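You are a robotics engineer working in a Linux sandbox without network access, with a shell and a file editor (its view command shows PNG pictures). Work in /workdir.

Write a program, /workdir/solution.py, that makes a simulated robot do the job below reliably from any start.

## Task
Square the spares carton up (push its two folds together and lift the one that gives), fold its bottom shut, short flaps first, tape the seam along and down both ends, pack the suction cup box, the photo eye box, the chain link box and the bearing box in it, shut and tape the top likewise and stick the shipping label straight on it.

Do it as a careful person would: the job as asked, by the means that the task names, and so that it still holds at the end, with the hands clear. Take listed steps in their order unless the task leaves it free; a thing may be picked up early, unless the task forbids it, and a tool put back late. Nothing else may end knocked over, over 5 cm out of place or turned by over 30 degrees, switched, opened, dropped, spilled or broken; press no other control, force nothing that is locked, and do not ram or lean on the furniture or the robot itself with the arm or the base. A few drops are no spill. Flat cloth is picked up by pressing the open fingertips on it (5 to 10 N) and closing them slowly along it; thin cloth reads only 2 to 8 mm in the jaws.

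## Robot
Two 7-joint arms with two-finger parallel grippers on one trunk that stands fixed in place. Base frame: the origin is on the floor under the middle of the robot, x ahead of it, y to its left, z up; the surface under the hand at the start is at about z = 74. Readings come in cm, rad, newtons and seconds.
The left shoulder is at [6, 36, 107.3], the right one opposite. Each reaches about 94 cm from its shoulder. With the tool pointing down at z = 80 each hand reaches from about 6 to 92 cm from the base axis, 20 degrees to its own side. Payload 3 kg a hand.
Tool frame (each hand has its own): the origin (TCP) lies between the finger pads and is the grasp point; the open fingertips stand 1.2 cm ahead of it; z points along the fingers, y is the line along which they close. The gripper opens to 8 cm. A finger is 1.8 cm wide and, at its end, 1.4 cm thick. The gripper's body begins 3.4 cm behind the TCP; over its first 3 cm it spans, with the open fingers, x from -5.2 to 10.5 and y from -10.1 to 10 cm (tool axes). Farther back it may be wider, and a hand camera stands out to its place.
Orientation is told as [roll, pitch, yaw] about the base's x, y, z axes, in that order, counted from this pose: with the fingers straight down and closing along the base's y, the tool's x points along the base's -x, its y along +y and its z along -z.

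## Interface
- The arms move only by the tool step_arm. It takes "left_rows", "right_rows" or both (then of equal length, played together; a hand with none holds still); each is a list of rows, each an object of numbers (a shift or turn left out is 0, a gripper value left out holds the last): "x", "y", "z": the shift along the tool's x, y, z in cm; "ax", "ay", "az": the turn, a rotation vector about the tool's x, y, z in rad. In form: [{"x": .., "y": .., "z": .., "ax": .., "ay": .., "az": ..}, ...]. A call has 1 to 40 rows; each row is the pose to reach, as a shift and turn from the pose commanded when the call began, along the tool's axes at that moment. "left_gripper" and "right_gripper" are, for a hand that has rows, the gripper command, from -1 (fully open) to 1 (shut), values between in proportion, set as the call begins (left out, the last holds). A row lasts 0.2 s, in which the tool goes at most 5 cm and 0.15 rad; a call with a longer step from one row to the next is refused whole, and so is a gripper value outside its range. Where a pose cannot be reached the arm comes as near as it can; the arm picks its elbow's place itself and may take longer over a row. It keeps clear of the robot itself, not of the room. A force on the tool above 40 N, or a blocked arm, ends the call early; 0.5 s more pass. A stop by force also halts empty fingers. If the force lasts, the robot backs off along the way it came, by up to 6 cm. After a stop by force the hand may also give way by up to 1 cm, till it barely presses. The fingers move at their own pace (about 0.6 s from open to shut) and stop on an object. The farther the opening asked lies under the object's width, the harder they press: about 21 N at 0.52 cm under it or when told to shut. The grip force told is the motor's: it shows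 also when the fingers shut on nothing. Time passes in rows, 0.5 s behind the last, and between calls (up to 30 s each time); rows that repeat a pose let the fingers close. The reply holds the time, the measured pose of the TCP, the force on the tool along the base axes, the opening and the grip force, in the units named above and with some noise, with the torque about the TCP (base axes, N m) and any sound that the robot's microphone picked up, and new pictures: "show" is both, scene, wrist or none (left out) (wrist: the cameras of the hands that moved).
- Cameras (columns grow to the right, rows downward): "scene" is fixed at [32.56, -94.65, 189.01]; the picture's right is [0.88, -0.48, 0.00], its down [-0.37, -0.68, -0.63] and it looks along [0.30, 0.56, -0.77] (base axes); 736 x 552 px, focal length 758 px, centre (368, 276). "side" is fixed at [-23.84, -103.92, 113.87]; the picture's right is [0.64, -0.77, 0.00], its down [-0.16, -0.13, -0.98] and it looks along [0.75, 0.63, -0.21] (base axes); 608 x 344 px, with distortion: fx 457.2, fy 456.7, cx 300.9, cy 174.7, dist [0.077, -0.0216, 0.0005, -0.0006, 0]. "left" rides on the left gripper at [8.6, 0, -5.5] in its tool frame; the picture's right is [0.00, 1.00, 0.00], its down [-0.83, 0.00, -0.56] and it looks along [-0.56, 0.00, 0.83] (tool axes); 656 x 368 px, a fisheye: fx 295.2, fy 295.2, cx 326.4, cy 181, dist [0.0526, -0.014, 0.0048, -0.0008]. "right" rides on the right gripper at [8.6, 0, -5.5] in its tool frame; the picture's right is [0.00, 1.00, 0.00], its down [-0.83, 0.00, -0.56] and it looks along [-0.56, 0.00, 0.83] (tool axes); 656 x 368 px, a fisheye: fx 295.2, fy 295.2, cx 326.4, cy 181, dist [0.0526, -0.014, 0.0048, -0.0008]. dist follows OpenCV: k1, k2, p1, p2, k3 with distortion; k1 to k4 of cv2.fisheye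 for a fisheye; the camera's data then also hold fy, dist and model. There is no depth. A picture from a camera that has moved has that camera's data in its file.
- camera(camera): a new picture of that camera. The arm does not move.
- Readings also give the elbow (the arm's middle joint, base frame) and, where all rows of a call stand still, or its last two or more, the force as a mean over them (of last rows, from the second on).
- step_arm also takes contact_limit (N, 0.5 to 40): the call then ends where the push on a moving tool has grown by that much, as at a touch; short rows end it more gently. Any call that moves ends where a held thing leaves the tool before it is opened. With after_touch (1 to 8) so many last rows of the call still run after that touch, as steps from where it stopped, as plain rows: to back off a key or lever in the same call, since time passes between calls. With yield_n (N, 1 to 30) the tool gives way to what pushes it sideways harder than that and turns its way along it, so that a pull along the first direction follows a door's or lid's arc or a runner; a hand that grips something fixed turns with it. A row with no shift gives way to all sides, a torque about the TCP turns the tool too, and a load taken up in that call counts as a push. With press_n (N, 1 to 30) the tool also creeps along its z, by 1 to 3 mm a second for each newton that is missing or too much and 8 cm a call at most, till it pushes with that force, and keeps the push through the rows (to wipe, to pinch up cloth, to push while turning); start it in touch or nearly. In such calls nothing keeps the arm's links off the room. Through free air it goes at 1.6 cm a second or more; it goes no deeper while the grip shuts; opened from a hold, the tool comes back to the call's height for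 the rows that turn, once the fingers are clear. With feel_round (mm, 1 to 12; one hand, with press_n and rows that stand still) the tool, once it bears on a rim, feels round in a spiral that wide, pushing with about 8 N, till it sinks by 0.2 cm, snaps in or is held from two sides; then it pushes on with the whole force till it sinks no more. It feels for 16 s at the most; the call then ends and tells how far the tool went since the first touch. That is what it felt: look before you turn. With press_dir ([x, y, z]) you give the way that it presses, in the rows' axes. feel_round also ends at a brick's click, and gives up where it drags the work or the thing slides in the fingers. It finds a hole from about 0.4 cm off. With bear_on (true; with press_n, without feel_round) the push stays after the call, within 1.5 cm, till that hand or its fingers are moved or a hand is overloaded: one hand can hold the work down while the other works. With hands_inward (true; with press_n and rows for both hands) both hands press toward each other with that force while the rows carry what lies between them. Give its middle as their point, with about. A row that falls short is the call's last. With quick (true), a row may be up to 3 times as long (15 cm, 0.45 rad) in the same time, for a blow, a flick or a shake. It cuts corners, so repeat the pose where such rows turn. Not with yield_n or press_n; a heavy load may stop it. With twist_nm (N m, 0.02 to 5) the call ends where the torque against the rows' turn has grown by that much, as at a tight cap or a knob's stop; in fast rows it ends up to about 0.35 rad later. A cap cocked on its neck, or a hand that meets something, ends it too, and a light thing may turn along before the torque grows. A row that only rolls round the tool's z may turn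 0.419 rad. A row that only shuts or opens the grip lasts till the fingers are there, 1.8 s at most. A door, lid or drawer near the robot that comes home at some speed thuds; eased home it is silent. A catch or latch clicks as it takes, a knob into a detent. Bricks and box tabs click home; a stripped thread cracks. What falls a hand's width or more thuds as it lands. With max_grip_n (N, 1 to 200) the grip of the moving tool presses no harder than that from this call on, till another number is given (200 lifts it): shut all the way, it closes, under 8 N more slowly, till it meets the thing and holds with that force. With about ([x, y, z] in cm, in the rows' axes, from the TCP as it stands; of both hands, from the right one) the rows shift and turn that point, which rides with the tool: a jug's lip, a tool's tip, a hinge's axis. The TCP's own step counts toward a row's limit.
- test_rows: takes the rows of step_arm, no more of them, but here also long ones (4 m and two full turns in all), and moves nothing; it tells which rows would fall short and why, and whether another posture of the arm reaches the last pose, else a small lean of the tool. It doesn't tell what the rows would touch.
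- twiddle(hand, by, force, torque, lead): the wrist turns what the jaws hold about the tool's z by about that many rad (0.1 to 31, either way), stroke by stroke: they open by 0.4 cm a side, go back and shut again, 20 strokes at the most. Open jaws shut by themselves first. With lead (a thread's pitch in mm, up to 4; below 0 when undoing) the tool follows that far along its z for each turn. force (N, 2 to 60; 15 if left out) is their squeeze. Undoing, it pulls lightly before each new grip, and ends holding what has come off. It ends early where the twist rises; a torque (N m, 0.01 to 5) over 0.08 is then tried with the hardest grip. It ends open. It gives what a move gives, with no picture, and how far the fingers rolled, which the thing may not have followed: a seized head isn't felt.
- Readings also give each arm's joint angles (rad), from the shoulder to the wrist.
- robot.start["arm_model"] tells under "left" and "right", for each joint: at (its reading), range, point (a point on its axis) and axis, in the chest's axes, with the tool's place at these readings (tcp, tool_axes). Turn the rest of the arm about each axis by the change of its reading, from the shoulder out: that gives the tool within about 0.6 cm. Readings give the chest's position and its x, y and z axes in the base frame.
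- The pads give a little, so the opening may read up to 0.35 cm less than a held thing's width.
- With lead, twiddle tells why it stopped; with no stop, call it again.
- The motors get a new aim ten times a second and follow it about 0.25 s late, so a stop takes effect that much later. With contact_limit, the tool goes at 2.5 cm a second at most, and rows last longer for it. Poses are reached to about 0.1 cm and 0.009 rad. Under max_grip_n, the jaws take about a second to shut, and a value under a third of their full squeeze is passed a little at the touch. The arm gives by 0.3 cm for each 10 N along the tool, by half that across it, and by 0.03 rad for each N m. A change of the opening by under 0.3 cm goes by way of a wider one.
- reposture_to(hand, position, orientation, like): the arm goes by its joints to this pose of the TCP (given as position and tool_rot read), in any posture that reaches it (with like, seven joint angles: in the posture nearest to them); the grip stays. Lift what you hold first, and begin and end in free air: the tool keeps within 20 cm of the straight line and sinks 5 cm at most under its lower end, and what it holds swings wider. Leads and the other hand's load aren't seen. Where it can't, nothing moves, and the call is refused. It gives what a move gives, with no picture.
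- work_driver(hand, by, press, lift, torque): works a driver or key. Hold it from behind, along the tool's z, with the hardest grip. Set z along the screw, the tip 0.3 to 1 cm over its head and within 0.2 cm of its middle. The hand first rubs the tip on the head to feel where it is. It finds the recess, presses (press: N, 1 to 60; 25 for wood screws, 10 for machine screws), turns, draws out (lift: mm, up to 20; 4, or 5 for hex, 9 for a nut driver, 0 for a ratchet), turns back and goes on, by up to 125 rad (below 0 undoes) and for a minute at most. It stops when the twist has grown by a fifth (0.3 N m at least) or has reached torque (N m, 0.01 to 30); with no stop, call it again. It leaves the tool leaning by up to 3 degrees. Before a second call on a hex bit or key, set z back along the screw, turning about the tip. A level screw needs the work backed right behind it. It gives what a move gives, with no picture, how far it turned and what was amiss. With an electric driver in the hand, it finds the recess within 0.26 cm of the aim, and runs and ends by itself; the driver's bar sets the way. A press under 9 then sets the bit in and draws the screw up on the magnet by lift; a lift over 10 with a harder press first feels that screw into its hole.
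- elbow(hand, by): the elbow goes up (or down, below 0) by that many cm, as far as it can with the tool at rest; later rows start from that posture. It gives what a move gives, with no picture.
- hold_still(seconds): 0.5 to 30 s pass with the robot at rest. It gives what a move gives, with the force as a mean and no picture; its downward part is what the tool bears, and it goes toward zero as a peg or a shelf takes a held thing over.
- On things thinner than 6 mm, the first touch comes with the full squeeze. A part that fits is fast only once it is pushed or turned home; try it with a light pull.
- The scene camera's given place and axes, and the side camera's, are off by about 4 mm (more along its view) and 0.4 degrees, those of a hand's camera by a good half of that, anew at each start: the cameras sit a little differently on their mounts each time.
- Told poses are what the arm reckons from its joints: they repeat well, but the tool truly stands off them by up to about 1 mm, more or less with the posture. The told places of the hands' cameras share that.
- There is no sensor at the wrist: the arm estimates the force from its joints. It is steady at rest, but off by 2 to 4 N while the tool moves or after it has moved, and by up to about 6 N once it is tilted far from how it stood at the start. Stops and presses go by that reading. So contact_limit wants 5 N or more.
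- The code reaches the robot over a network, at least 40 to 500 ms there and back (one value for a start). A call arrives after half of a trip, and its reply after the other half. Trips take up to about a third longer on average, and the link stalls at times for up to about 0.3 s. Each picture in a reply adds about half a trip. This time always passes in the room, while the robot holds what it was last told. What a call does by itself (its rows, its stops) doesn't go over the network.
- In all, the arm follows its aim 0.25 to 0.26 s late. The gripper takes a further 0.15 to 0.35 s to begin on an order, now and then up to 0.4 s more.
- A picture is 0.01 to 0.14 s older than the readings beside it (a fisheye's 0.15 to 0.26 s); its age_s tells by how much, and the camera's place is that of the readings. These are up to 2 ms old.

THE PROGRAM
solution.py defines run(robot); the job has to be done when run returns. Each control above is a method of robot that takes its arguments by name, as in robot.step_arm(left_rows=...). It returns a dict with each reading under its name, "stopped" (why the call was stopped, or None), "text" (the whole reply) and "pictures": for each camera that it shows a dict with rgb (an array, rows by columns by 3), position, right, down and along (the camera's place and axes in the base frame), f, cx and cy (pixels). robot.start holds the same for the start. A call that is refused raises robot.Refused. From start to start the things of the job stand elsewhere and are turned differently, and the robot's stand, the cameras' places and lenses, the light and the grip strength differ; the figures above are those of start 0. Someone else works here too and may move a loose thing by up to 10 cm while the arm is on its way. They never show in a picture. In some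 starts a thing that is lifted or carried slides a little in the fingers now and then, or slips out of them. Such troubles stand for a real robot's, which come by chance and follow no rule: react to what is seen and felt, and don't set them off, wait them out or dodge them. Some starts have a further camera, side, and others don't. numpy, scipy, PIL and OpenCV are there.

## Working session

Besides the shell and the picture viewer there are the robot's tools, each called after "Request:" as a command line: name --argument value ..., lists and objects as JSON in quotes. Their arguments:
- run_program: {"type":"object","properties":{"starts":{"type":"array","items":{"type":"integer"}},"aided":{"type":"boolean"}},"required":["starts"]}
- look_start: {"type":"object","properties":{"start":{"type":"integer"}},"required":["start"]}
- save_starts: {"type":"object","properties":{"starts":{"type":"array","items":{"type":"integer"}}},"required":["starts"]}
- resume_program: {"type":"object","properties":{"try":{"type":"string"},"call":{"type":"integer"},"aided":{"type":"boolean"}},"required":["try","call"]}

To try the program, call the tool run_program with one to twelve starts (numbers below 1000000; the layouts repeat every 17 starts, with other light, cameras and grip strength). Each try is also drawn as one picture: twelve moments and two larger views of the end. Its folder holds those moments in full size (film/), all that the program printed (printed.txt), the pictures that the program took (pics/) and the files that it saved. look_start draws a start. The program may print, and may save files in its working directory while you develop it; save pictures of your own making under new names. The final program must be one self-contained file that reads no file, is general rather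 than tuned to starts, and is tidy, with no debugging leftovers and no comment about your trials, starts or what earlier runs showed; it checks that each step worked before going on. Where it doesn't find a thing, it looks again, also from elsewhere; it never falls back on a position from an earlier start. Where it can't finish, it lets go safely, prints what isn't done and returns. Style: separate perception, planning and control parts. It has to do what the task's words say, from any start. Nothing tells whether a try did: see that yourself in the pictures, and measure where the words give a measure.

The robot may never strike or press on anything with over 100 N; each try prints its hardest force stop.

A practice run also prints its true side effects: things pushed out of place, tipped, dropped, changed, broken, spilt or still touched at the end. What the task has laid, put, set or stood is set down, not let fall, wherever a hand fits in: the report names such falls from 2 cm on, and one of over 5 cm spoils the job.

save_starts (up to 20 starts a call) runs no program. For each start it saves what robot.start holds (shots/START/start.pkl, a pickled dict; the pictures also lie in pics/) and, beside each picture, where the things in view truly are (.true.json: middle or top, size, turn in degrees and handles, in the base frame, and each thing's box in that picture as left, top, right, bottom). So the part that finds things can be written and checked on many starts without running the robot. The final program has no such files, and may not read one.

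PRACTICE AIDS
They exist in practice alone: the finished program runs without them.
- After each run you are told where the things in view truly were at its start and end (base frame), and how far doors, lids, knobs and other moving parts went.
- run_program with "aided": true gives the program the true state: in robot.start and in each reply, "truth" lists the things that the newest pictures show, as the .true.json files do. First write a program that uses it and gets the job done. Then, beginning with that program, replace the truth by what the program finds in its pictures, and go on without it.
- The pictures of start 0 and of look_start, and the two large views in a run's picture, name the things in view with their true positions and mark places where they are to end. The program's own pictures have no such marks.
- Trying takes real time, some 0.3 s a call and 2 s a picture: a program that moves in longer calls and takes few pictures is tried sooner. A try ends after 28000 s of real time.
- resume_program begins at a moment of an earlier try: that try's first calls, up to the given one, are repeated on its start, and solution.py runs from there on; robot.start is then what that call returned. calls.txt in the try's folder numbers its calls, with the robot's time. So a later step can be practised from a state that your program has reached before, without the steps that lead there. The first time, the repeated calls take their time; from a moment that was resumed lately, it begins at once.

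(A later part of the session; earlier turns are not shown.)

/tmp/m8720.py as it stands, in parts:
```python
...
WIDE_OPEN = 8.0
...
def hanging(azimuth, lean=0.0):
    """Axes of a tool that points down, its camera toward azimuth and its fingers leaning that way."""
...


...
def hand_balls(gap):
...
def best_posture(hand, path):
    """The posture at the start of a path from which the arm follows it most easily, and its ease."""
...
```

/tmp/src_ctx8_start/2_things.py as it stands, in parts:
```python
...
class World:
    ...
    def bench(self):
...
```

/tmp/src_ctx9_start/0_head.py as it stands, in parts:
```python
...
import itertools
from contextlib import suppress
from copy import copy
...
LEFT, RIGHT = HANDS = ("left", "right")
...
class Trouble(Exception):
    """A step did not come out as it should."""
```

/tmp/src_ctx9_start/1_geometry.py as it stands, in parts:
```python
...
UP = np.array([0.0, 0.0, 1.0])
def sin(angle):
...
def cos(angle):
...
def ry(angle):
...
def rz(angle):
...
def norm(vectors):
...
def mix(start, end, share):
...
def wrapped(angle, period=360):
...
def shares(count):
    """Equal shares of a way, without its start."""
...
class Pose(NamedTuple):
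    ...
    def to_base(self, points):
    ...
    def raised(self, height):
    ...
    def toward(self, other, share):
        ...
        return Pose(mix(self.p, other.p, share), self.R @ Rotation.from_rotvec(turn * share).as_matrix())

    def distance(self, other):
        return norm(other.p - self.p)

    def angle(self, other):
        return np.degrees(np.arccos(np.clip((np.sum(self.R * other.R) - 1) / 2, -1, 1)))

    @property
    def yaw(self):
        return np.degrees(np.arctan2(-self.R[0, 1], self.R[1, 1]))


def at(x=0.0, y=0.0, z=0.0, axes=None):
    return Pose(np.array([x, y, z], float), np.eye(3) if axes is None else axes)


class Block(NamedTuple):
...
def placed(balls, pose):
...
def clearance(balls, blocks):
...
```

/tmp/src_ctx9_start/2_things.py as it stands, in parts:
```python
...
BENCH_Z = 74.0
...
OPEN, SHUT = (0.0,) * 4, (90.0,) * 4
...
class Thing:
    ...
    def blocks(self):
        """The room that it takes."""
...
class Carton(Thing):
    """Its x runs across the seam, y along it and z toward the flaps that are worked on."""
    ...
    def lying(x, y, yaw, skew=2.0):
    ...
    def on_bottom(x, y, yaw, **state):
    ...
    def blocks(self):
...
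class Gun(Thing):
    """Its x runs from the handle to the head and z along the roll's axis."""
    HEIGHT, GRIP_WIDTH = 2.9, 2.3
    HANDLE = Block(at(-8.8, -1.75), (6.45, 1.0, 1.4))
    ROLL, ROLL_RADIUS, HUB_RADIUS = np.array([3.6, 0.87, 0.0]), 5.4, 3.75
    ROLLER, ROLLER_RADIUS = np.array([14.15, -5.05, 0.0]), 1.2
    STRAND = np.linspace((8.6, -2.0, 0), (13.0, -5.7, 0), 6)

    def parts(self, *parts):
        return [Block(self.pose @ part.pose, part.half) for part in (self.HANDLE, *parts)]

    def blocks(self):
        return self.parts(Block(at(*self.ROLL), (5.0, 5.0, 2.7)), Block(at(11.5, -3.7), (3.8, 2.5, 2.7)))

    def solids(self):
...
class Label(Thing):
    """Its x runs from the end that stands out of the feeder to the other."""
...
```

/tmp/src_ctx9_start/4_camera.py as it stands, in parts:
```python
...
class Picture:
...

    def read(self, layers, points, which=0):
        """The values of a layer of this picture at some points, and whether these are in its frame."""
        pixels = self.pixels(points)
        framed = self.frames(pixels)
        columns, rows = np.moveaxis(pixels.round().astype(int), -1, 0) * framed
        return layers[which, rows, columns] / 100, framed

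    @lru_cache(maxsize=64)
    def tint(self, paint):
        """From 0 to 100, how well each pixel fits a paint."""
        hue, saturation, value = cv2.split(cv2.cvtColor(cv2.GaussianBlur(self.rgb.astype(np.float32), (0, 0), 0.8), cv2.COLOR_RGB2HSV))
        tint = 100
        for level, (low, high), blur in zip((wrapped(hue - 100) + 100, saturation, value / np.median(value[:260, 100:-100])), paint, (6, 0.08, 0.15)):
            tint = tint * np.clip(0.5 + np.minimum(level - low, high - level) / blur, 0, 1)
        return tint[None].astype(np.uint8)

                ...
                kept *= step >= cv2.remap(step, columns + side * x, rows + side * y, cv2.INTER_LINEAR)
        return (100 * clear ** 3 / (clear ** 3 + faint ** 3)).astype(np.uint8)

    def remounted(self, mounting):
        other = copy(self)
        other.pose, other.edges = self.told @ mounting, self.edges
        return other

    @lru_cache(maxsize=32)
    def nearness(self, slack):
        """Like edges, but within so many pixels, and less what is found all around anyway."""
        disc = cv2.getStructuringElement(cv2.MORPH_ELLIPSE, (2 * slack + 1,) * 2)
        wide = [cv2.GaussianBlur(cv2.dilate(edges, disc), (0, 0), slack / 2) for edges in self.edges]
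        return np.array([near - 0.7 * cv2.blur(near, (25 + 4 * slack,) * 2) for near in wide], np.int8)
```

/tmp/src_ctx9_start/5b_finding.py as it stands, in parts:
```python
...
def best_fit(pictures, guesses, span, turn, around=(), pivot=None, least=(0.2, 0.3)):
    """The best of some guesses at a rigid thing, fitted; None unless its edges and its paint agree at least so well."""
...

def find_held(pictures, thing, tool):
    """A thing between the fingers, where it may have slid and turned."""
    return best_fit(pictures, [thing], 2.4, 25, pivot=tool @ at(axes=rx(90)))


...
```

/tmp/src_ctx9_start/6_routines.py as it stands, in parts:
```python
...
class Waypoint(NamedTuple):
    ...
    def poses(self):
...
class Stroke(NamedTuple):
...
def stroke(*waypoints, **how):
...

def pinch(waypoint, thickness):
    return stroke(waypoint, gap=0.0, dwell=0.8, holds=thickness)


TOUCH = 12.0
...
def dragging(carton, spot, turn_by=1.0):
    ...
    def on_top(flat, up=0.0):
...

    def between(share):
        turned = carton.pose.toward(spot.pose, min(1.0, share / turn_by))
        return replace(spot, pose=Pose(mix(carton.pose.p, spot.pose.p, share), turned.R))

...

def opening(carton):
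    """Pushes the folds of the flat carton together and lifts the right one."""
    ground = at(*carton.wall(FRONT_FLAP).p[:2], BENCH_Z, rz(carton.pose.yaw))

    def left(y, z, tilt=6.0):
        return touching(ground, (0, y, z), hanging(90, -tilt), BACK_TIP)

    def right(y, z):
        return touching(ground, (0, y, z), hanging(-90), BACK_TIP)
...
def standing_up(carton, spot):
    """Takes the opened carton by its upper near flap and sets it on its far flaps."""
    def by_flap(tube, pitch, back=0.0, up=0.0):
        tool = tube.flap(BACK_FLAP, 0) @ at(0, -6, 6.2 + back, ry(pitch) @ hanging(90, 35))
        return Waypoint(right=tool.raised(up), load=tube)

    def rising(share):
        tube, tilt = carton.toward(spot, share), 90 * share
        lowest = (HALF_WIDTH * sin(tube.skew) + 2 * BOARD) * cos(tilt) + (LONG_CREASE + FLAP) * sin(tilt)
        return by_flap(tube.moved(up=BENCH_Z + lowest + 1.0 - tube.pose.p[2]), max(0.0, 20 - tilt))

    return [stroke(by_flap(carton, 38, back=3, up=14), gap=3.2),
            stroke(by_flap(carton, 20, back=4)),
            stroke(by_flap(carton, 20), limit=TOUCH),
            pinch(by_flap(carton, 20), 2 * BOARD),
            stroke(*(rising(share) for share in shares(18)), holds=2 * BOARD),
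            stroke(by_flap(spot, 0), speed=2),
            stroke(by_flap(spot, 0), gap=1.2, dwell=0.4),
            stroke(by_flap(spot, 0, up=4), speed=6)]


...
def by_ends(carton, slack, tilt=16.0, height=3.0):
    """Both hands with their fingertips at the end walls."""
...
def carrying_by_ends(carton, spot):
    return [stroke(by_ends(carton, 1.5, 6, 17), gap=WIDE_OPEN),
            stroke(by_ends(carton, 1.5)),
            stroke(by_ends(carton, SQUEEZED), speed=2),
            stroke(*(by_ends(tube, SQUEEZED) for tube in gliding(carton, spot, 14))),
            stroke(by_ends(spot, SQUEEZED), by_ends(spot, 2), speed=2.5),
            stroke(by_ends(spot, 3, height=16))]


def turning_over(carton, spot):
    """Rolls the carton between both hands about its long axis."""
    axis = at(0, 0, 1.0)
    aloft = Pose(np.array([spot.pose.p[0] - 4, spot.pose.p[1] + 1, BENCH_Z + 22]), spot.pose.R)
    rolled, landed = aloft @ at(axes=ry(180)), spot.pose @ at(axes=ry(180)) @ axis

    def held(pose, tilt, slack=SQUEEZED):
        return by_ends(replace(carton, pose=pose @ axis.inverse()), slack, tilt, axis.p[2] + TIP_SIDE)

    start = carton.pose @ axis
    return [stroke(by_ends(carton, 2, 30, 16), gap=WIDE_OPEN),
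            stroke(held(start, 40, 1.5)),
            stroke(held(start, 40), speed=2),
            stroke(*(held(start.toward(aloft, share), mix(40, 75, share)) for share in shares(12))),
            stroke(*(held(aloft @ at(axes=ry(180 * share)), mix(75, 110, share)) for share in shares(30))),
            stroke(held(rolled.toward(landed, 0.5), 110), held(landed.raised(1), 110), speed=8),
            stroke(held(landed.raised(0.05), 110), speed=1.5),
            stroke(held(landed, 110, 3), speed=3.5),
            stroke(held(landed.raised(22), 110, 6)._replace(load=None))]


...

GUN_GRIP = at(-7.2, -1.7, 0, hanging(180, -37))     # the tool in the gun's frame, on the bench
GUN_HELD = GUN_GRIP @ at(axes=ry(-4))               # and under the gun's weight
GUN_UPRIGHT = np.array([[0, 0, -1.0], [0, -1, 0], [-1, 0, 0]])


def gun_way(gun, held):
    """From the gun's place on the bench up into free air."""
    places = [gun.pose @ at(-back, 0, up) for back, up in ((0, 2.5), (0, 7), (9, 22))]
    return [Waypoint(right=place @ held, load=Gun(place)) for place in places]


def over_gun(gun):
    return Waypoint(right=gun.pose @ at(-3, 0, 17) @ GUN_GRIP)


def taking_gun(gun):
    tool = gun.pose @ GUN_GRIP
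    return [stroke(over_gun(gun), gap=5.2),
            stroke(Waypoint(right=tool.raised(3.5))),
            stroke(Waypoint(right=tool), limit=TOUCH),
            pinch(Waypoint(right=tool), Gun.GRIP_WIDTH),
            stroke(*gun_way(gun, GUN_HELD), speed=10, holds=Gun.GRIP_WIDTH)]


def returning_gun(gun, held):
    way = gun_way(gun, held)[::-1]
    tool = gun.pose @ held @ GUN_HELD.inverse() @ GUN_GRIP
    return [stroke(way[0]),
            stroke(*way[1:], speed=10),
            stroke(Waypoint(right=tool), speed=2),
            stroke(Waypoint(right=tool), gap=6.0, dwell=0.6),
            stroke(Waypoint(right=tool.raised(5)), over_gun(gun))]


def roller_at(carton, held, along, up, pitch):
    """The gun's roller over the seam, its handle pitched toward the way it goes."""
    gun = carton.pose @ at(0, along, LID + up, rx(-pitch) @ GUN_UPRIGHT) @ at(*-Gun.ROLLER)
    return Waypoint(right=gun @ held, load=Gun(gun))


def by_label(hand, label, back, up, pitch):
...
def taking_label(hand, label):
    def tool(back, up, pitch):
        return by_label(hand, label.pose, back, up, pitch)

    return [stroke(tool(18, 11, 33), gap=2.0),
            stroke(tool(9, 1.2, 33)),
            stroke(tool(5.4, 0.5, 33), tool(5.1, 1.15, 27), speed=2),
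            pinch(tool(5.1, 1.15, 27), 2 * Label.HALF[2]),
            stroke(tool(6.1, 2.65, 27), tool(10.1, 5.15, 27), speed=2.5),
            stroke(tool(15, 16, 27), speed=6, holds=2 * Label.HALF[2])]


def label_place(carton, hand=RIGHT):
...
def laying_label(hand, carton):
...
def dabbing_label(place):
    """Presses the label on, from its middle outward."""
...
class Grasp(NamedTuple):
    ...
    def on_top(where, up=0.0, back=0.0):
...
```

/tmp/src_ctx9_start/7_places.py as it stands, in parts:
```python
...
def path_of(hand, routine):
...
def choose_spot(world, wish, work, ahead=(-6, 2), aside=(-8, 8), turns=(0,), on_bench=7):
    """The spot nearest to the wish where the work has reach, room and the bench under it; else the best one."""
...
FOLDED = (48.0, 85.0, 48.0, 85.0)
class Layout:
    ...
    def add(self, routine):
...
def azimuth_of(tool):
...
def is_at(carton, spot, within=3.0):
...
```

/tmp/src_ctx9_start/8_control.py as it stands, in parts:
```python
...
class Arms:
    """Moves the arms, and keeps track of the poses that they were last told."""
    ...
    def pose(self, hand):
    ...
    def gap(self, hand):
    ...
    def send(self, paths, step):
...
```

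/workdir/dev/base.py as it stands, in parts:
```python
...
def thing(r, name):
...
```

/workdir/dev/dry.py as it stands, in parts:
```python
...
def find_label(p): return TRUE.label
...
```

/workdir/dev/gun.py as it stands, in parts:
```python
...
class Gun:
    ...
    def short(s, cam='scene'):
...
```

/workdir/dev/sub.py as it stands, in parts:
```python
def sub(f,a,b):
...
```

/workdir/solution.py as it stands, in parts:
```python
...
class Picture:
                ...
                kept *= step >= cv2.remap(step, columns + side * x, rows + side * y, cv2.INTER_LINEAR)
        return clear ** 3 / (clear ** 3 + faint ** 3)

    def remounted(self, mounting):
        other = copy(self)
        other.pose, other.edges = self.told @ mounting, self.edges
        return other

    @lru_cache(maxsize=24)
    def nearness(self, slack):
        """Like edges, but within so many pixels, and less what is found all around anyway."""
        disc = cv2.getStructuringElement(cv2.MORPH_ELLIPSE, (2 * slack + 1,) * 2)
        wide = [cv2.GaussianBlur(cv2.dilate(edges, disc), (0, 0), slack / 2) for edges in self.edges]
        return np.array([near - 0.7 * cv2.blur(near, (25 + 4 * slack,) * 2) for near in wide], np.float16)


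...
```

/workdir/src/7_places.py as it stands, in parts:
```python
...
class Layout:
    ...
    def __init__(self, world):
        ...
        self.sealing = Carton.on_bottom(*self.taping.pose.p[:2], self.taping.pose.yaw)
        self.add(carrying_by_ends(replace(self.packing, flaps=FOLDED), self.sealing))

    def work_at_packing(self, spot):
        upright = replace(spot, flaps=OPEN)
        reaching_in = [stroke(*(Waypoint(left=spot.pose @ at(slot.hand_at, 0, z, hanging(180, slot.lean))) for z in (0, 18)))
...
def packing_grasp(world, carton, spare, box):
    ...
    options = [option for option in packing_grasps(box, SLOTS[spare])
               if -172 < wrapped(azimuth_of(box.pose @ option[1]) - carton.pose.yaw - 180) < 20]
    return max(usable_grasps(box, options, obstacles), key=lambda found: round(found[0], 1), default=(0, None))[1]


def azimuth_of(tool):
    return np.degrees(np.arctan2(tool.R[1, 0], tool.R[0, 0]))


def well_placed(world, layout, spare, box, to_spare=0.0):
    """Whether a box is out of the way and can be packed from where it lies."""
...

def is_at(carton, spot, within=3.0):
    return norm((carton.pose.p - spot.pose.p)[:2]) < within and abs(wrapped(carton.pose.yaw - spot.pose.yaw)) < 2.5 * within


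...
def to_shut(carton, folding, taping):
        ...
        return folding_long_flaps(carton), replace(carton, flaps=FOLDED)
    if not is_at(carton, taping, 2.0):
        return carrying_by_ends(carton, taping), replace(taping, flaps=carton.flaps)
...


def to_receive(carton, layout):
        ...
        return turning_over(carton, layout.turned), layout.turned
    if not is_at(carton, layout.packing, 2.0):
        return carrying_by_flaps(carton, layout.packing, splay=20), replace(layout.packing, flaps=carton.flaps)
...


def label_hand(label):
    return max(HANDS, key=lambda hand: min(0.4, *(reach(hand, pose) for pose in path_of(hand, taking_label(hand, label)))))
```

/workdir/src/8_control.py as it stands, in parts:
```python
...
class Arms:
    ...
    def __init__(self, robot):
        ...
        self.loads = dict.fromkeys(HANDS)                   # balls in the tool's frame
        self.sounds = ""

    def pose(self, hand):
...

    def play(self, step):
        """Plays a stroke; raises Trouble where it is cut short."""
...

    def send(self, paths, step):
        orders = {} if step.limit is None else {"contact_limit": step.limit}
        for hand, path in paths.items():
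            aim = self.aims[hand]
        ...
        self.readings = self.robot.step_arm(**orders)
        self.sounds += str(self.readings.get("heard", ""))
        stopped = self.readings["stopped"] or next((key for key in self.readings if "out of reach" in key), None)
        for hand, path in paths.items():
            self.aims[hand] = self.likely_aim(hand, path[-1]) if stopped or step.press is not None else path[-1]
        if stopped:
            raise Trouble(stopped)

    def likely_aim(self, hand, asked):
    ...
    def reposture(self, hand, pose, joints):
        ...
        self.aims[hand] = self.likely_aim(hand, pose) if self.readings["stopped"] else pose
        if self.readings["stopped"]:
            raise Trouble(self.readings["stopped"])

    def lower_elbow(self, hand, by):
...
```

View /workdir/pics/m.png

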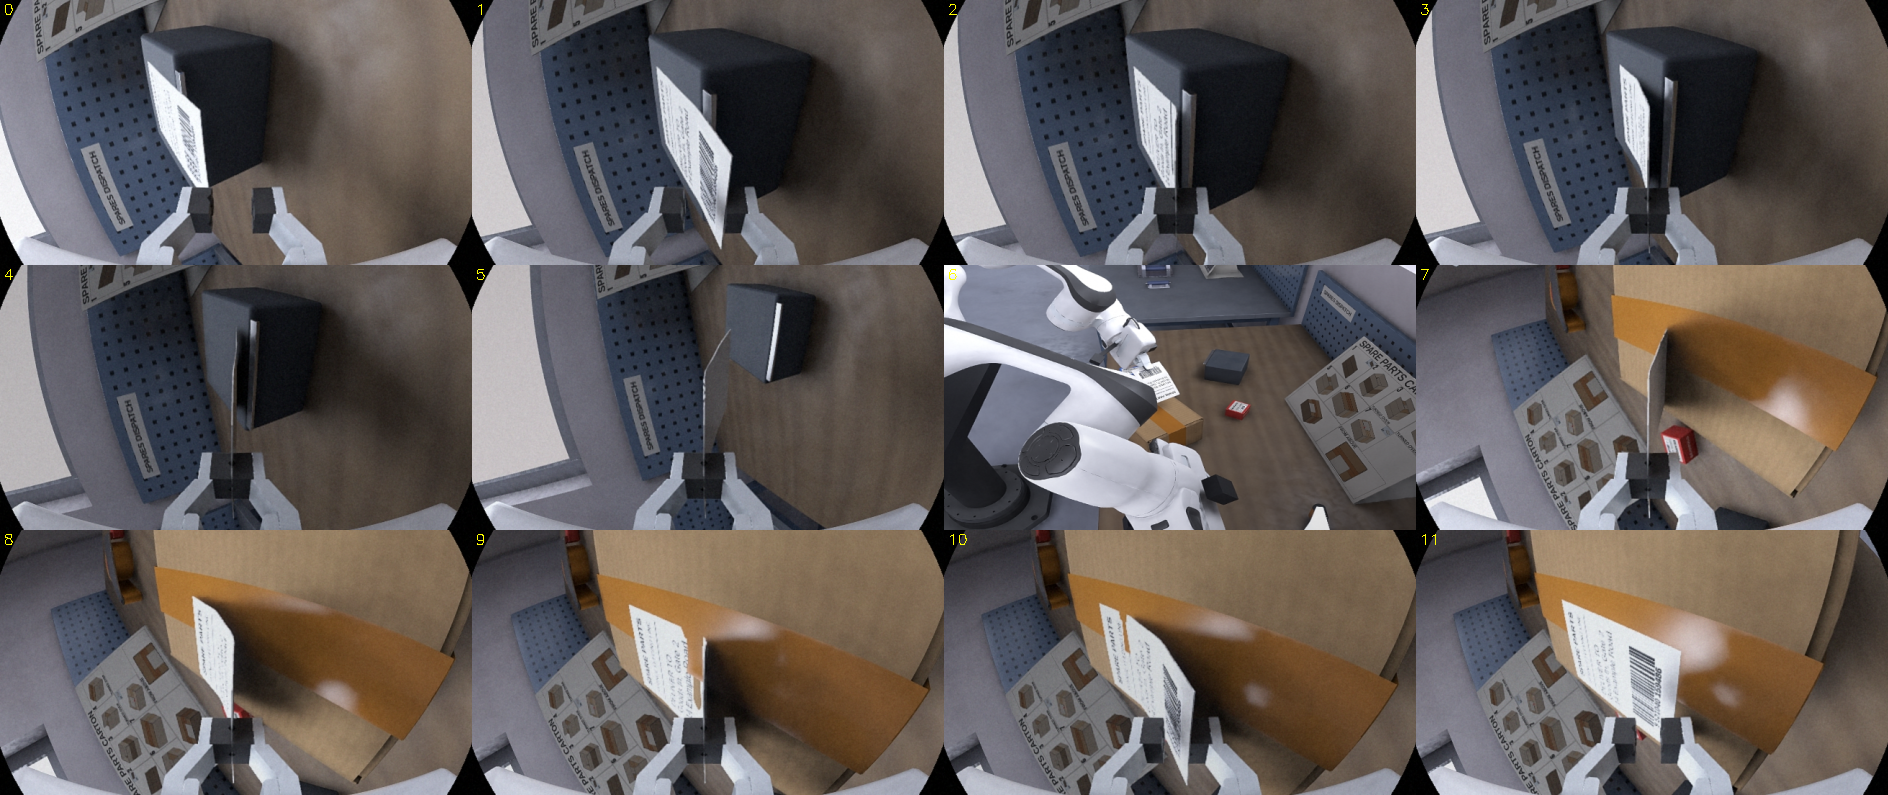

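```bash
cd /workdir
cat > /tmp/e.py <<'E'
exec(open('/workdir/dev/sub.py').read())
sub('src/0_head.py','from contextlib import suppress','from contextlib import contextmanager, suppress')
sub('src/4_camera.py','@lru_cache(maxsize=64)','@lru_cache(maxsize=16)')
sub('src/4_camera.py','@lru_cache(maxsize=32)','@lru_cache(maxsize=24)')
# ---- things
sub('src/2_things.py','''    STRAND = np''','''    BUTT = np.array([-13.3, -1.75, 0.0])
    STRAND = np''')
sub('src/2_things.py','''    def parts(self, *parts):''','''    @property
    def hub_up(self):
        return self.pose.R[2, 2] > 0

    def parts(self, *parts):''')
sub('src/1_geometry.py','''        return np.degrees(np.arctan2(-self.R[0, 1], self.R[1, 1]))
''','''        return np.degrees(np.arctan2(-self.R[0, 1], self.R[1, 1]))

    @property
    def heading(self):
        """Azimuth of its x."""
        return np.degrees(np.arctan2(self.R[1, 0], self.R[0, 0]))
''')
# ---- finding
sub('src/5b_finding.py','''def find_held(''','''def find_label(pictures, place):
    return best_fit(pictures, [Label(place)], 4.8, 40)


def find_held(''')
# ---- routines
f='src/6_routines.py'
between(f,'    def between(share):','def opening(','''    def between(step):
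        turned = carton.pose.toward(spot.pose, min(1.0, step / steps / turn_by))
        return replace(spot, pose=Pose(mix(carton.pose.p, spot.pose.p, step / steps), turned.R) @ at(y=sway * (step % 2)))

    steps = 14
    sway = max(0, 0.9 * carton.pose.angle(spot.pose) - carton.pose.distance(spot.pose)) / steps     # it turns only while it slides
    return [stroke(on_top(carton, 16), gap=WIDE_OPEN),
            stroke(on_top(carton, 1)),
            stroke(on_top(between(0)), press=-12 * UP, dwell=1.6),
            stroke(*(on_top(between(step + 1)) for step in range(steps)), speed=3.5, press=-12 * UP),
            stroke(on_top(spot, 14))]


''')
sub(f,'''def pinch(waypoint, thickness):''','''def pinch(waypoint, thickness=None):''')
sub(f,'''            stroke(by_ends(carton, 1.5)),
''','''            stroke(by_ends(carton, 1.5), limit=TOUCH),
''')
sub(f,'''            stroke(held(start, 40, 1.5)),
''','''            stroke(held(start, 40, 1.5), limit=TOUCH),
''')
between(f,'GUN_GRIP = ','def roller_at(','''GUN_GRIP = at(-7.2, -1.7, 0, hanging(180, -37))     # the tool in the gun's frame
GUN_SAG = at(axes=ry(-4))                           # while it is carried flat
GUN_UPRIGHT = np.array([[0, 0, -1.0], [0, -1, 0], [-1, 0, 0]])


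def gun_way(gun, held):
    """From the gun's place on the bench up into free air."""
    places = [gun.pose @ at(-back, 0, up) for back, up in ((0, 2.5), (0, 7), (9, 22))]
    return [Waypoint(right=place @ held @ GUN_SAG, load=Gun(place)) for place in places]


def over_gun(gun):
    return Waypoint(right=gun.pose @ at(-3, 0, 17) @ GUN_GRIP)


def taking_gun(gun):
    tool = gun.pose @ GUN_GRIP
    return [stroke(over_gun(gun), gap=5.2),
            stroke(Waypoint(right=tool.raised(5))),
            stroke(Waypoint(right=tool), limit=TOUCH),
            pinch(Waypoint(right=tool), Gun.GRIP_WIDTH),
            stroke(*gun_way(gun, GUN_GRIP), speed=10, holds=Gun.GRIP_WIDTH)]


def returning_gun(gun, held):
    way, tool = gun_way(gun, held)[::-1], gun.pose @ held
    return [stroke(way[0], holds=Gun.GRIP_WIDTH),
            stroke(*way[1:], speed=10),
            stroke(Waypoint(right=tool), speed=2),
            stroke(Waypoint(right=tool), gap=6.0, dwell=0.6),
            stroke(Waypoint(right=tool.raised(5)), over_gun(gun))]


def relaying_gun(hand, gun, place, facing, follow, laps):
    """Draws the gun up by its butt till it hangs between the fingers, and trails it down at a place, hub up.

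    facing is 1 with the camera toward the gun's head, else -1; the hand follows the butt's arc by that share,
    and turns by so many laps more than it has to.
    """
    length = Gun.ROLLER[0] + Gun.ROLLER_RADIUS - Gun.BUTT[0]

    def arc(lying, azimuth, facing, follow):
        butt, ahead = lying.pose.to_base(Gun.BUTT), lying.pose.R[:, 0]
        return [Pose(butt + follow * length * (1 - cos(angle)) * ahead + (length * sin(angle) + Gun.HEIGHT * (cos(angle) - 1)) * UP,
                     hanging(azimuth, facing * angle * 3 / 8)) for angle in range(0, 81, 5)]

    def through(*poses, **how):
        return stroke(*(Waypoint(**{hand: pose}) for pose in poses), **how)

    azimuth, last_facing = gun.pose.heading + 90 * (1 - facing), facing if gun.hub_up else -facing
    turn = wrapped(place.pose.heading + 90 * (1 - last_facing) - azimuth) + 360 * laps
    up, down = arc(gun, azimuth, facing, follow), arc(place, azimuth + turn, last_facing, 1.15)[::-1]
    aloft = [Pose(mix(up[-1].p, down[0].p, share) + 2.5 * UP, hanging(azimuth + turn * share, 30 * mix(facing, last_facing, share)))
             for share in np.linspace(0, 1, 17)]
    return [through(up[0].raised(17), gap=5.2),
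            through(up[0].raised(5)),
            through(up[0], limit=TOUCH),
            pinch(Waypoint(**{hand: up[0]}), Gun.GRIP_WIDTH),
            through(*up, speed=7, holds=Gun.GRIP_WIDTH),
            through(*aloft, speed=8, holds=Gun.GRIP_WIDTH),
            through(*down, speed=6),
            through(down[-1], gap=5.2, dwell=0.6),
            through(down[-1].raised(17))]


''')
sub(f,'''            pinch(tool(5.1, 1.15, 27), 2 * Label.HALF[2]),''','''            pinch(tool(5.1, 1.15, 27)),''')
sub(f,''', speed=6, holds=2 * Label.HALF[2])]''',''', speed=6)]''')
# ---- places
f='src/7_places.py'
sub(f,'''def azimuth_of(tool):
    return np.degrees(np.arctan2(tool.R[1, 0], tool.R[0, 0]))


''','')
sub(f,'azimuth_of(box.pose @ option[1])','(box.pose @ option[1]).heading')
sub(f,'''        self.add(carrying_by_ends(replace(self.packing, flaps=FOLDED), self.sealing))
''','''        self.add(carrying_by_ends(replace(self.packing, flaps=FOLDED), self.sealing))
        self.labelling = choose_spot(world, Carton.on_bottom(64, -30, 10, flaps=SHUT), lambda spot: (
            carrying_by_ends(self.sealing, spot) + laying_label(label_hand(world.feeder), spot) + dabbing_label(label_place(spot))))
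''')
sub(f,'''def is_at(carton, spot, within=3.0):
    return norm((carton.pose.p - spot.pose.p)[:2]) < within and abs(wrapped(carton.pose.yaw - spot.pose.yaw)) < 2.5 * within
''','''def is_at(thing, spot, within=3.0):
    return norm((thing.pose.p - spot.pose.p)[:2]) < within and thing.pose.angle(spot.pose) < 2.5 * within
''')
between(f,'''    if not is_at(carton, taping, 2.0):''','''    if not is_at(carton, layout.packing, 2.0):''','''    return to_stand(carton, taping, 2.0)


def to_stand(carton, spot, within=4.0):
    return None if is_at(carton, spot, within) else (carrying_by_ends(carton, spot), replace(spot, flaps=carton.flaps))


def to_receive(carton, layout):
    if carton.flaps == SHUT:
        return to_stand(carton, layout.taping) or (turning_over(carton, layout.turned), layout.turned)
''')
sub(f,'''def label_hand(label):''','''def ease_at_gun(world, hand, routine):
    """Below zero where the hand would touch something or the arm cannot follow."""
    path = path_of(hand, routine)
    free = clearance(np.vstack([placed(hand_balls(5.2), pose) for pose in path]), world.blocks(without=[world.gun])) > 0.5
    return best_posture(hand, path)[1] + 0.1 if free else -np.inf


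def lies_ready(world):
    return world.gun.hub_up and abs(world.gun.pose.yaw) < 75 and ease_at_gun(world, RIGHT, taking_gun(world.gun)) > 0


def to_get_gun(world):
    """The routine that takes the gun or, where it lies awkwardly, first lays it ready."""
    if lies_ready(world):
        return taking_gun(world.gun)
    place = Gun(at(world.bench.front + 10, -55, BENCH_Z + Gun.HEIGHT, rz(-30)))
    options = [(ease_at_gun(world, RIGHT, routine := relaying_gun(RIGHT, world.gun, place, *how)) - 0.1 * abs(how[2]), routine)
               for how in itertools.product((1, -1), (0.9, 0.4, 0, -0.4), (0, 1, -1))]
    best, routine = max(options, key=lambda option: option[0])
    if best < -0.2:
        raise Trouble("the tape gun lies where it cannot be taken")
    return routine


def label_hand(label):''')
# ---- control
f='src/8_control.py'
sub(f,'''        self.sounds = ""
''','''        self.ways_back = []                                 # strokes that undo the last ones
''')
between(f,'    def play(self, step):','    def send(','''    def rows_of(self, step):
        """For each hand the poses of a stroke's rows, after the pose where it begins."""
        paths = {hand: [self.aims[hand]] for hand in step.waypoints[0].poses()}
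        for waypoint in step.waypoints:
            legs = {hand: (paths[hand][-1], goal) for hand, goal in waypoint.poses().items()}
            rows = max(max(start.distance(goal) / (step.speed * self.ROW_TIME), start.angle(goal) / self.ROW_TURN)
                       for start, goal in legs.values())
            for hand, (start, goal) in legs.items():
                paths[hand] += [start.toward(goal, share) for share in shares(rows)]
        return {hand: path + path[-1:] * round(step.dwell / self.ROW_TIME) for hand, path in paths.items()}

    def play(self, step):
        """Plays a stroke; raises Trouble where it is cut short."""
        paths = self.rows_of(step)
        gap_before = min(WIDE_OPEN, max(map(self.gap, paths)))
        for first in range(1, max(map(len, paths.values())), self.MOST_ROWS):
            if stopped := self.send({hand: path[first:first + self.MOST_ROWS] for hand, path in paths.items()}, step):
                break
        self.remember(step, paths, gap_before)
        self.check(stopped)
        for hand, path in paths.items():
            if step.holds is not None and not max(step.holds - 0.5, step.holds / 2) <= self.gap(hand) <= step.holds + 0.4:
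                self.emptied(hand)
                raise Trouble(f"the {hand} hand does not hold what it should")
            if step.press is not None and self.pose(hand).distance(path[-1]) > 1.8:
                raise Trouble(f"the {hand} hand did not meet what it was to press on")

    def check(self, stopped):
        for hand in HANDS:
            if f"({hand} hand): the held thing left" in str(stopped):
                self.emptied(hand)
        if stopped:
            raise Trouble(stopped)

    def emptied(self, hand):
        self.loads[hand], self.ways_back = None, []

    def remember(self, step, paths, gap_before):
        """Keeps the way back from as far as a stroke got; there is none past a press or a release."""
        if step.gap or step.press is not None:
            for hand in paths:
                self.emptied(hand)
            return
        rows = [Waypoint(**dict(zip(paths, poses))) for poses in zip(*paths.values())]
        misses = [sum(self.pose(hand).distance(pose) + self.pose(hand).angle(pose) / 5 for hand, pose in row.poses().items()) for row in rows]
        opening = {} if step.gap is None else {"gap": gap_before, "dwell": 0.6}
        self.ways_back.append(stroke(*rows[max(np.argmin(misses) - 1, 0)::-1], speed=min(step.speed, 5), **opening))

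    def retrace(self):
        """Undoes the last strokes, so that what was picked up is set down where it was."""
        try:
            for step in self.ways_back[::-1]:
                self.play(step)
        finally:
            self.ways_back = []

''')
sub(f,'''    def send(self, paths, step):
''','''    def send(self, paths, step):
        """Gives the reason why the rows were cut short, if they were."""
''')
sub(f,'''        self.sounds += str(self.readings.get("heard", ""))
''','')
sub(f,''' else path[-1]
        if stopped:
            raise Trouble(stopped)
''',''' else path[-1]
        return stopped
''')
sub(f,'''        if self.readings["stopped"]:
            raise Trouble(self.readings["stopped"])
''','''        self.ways_back = []
        self.check(self.readings["stopped"])
''')
E
python3 /tmp/e.py
```

```text
(no output)
```

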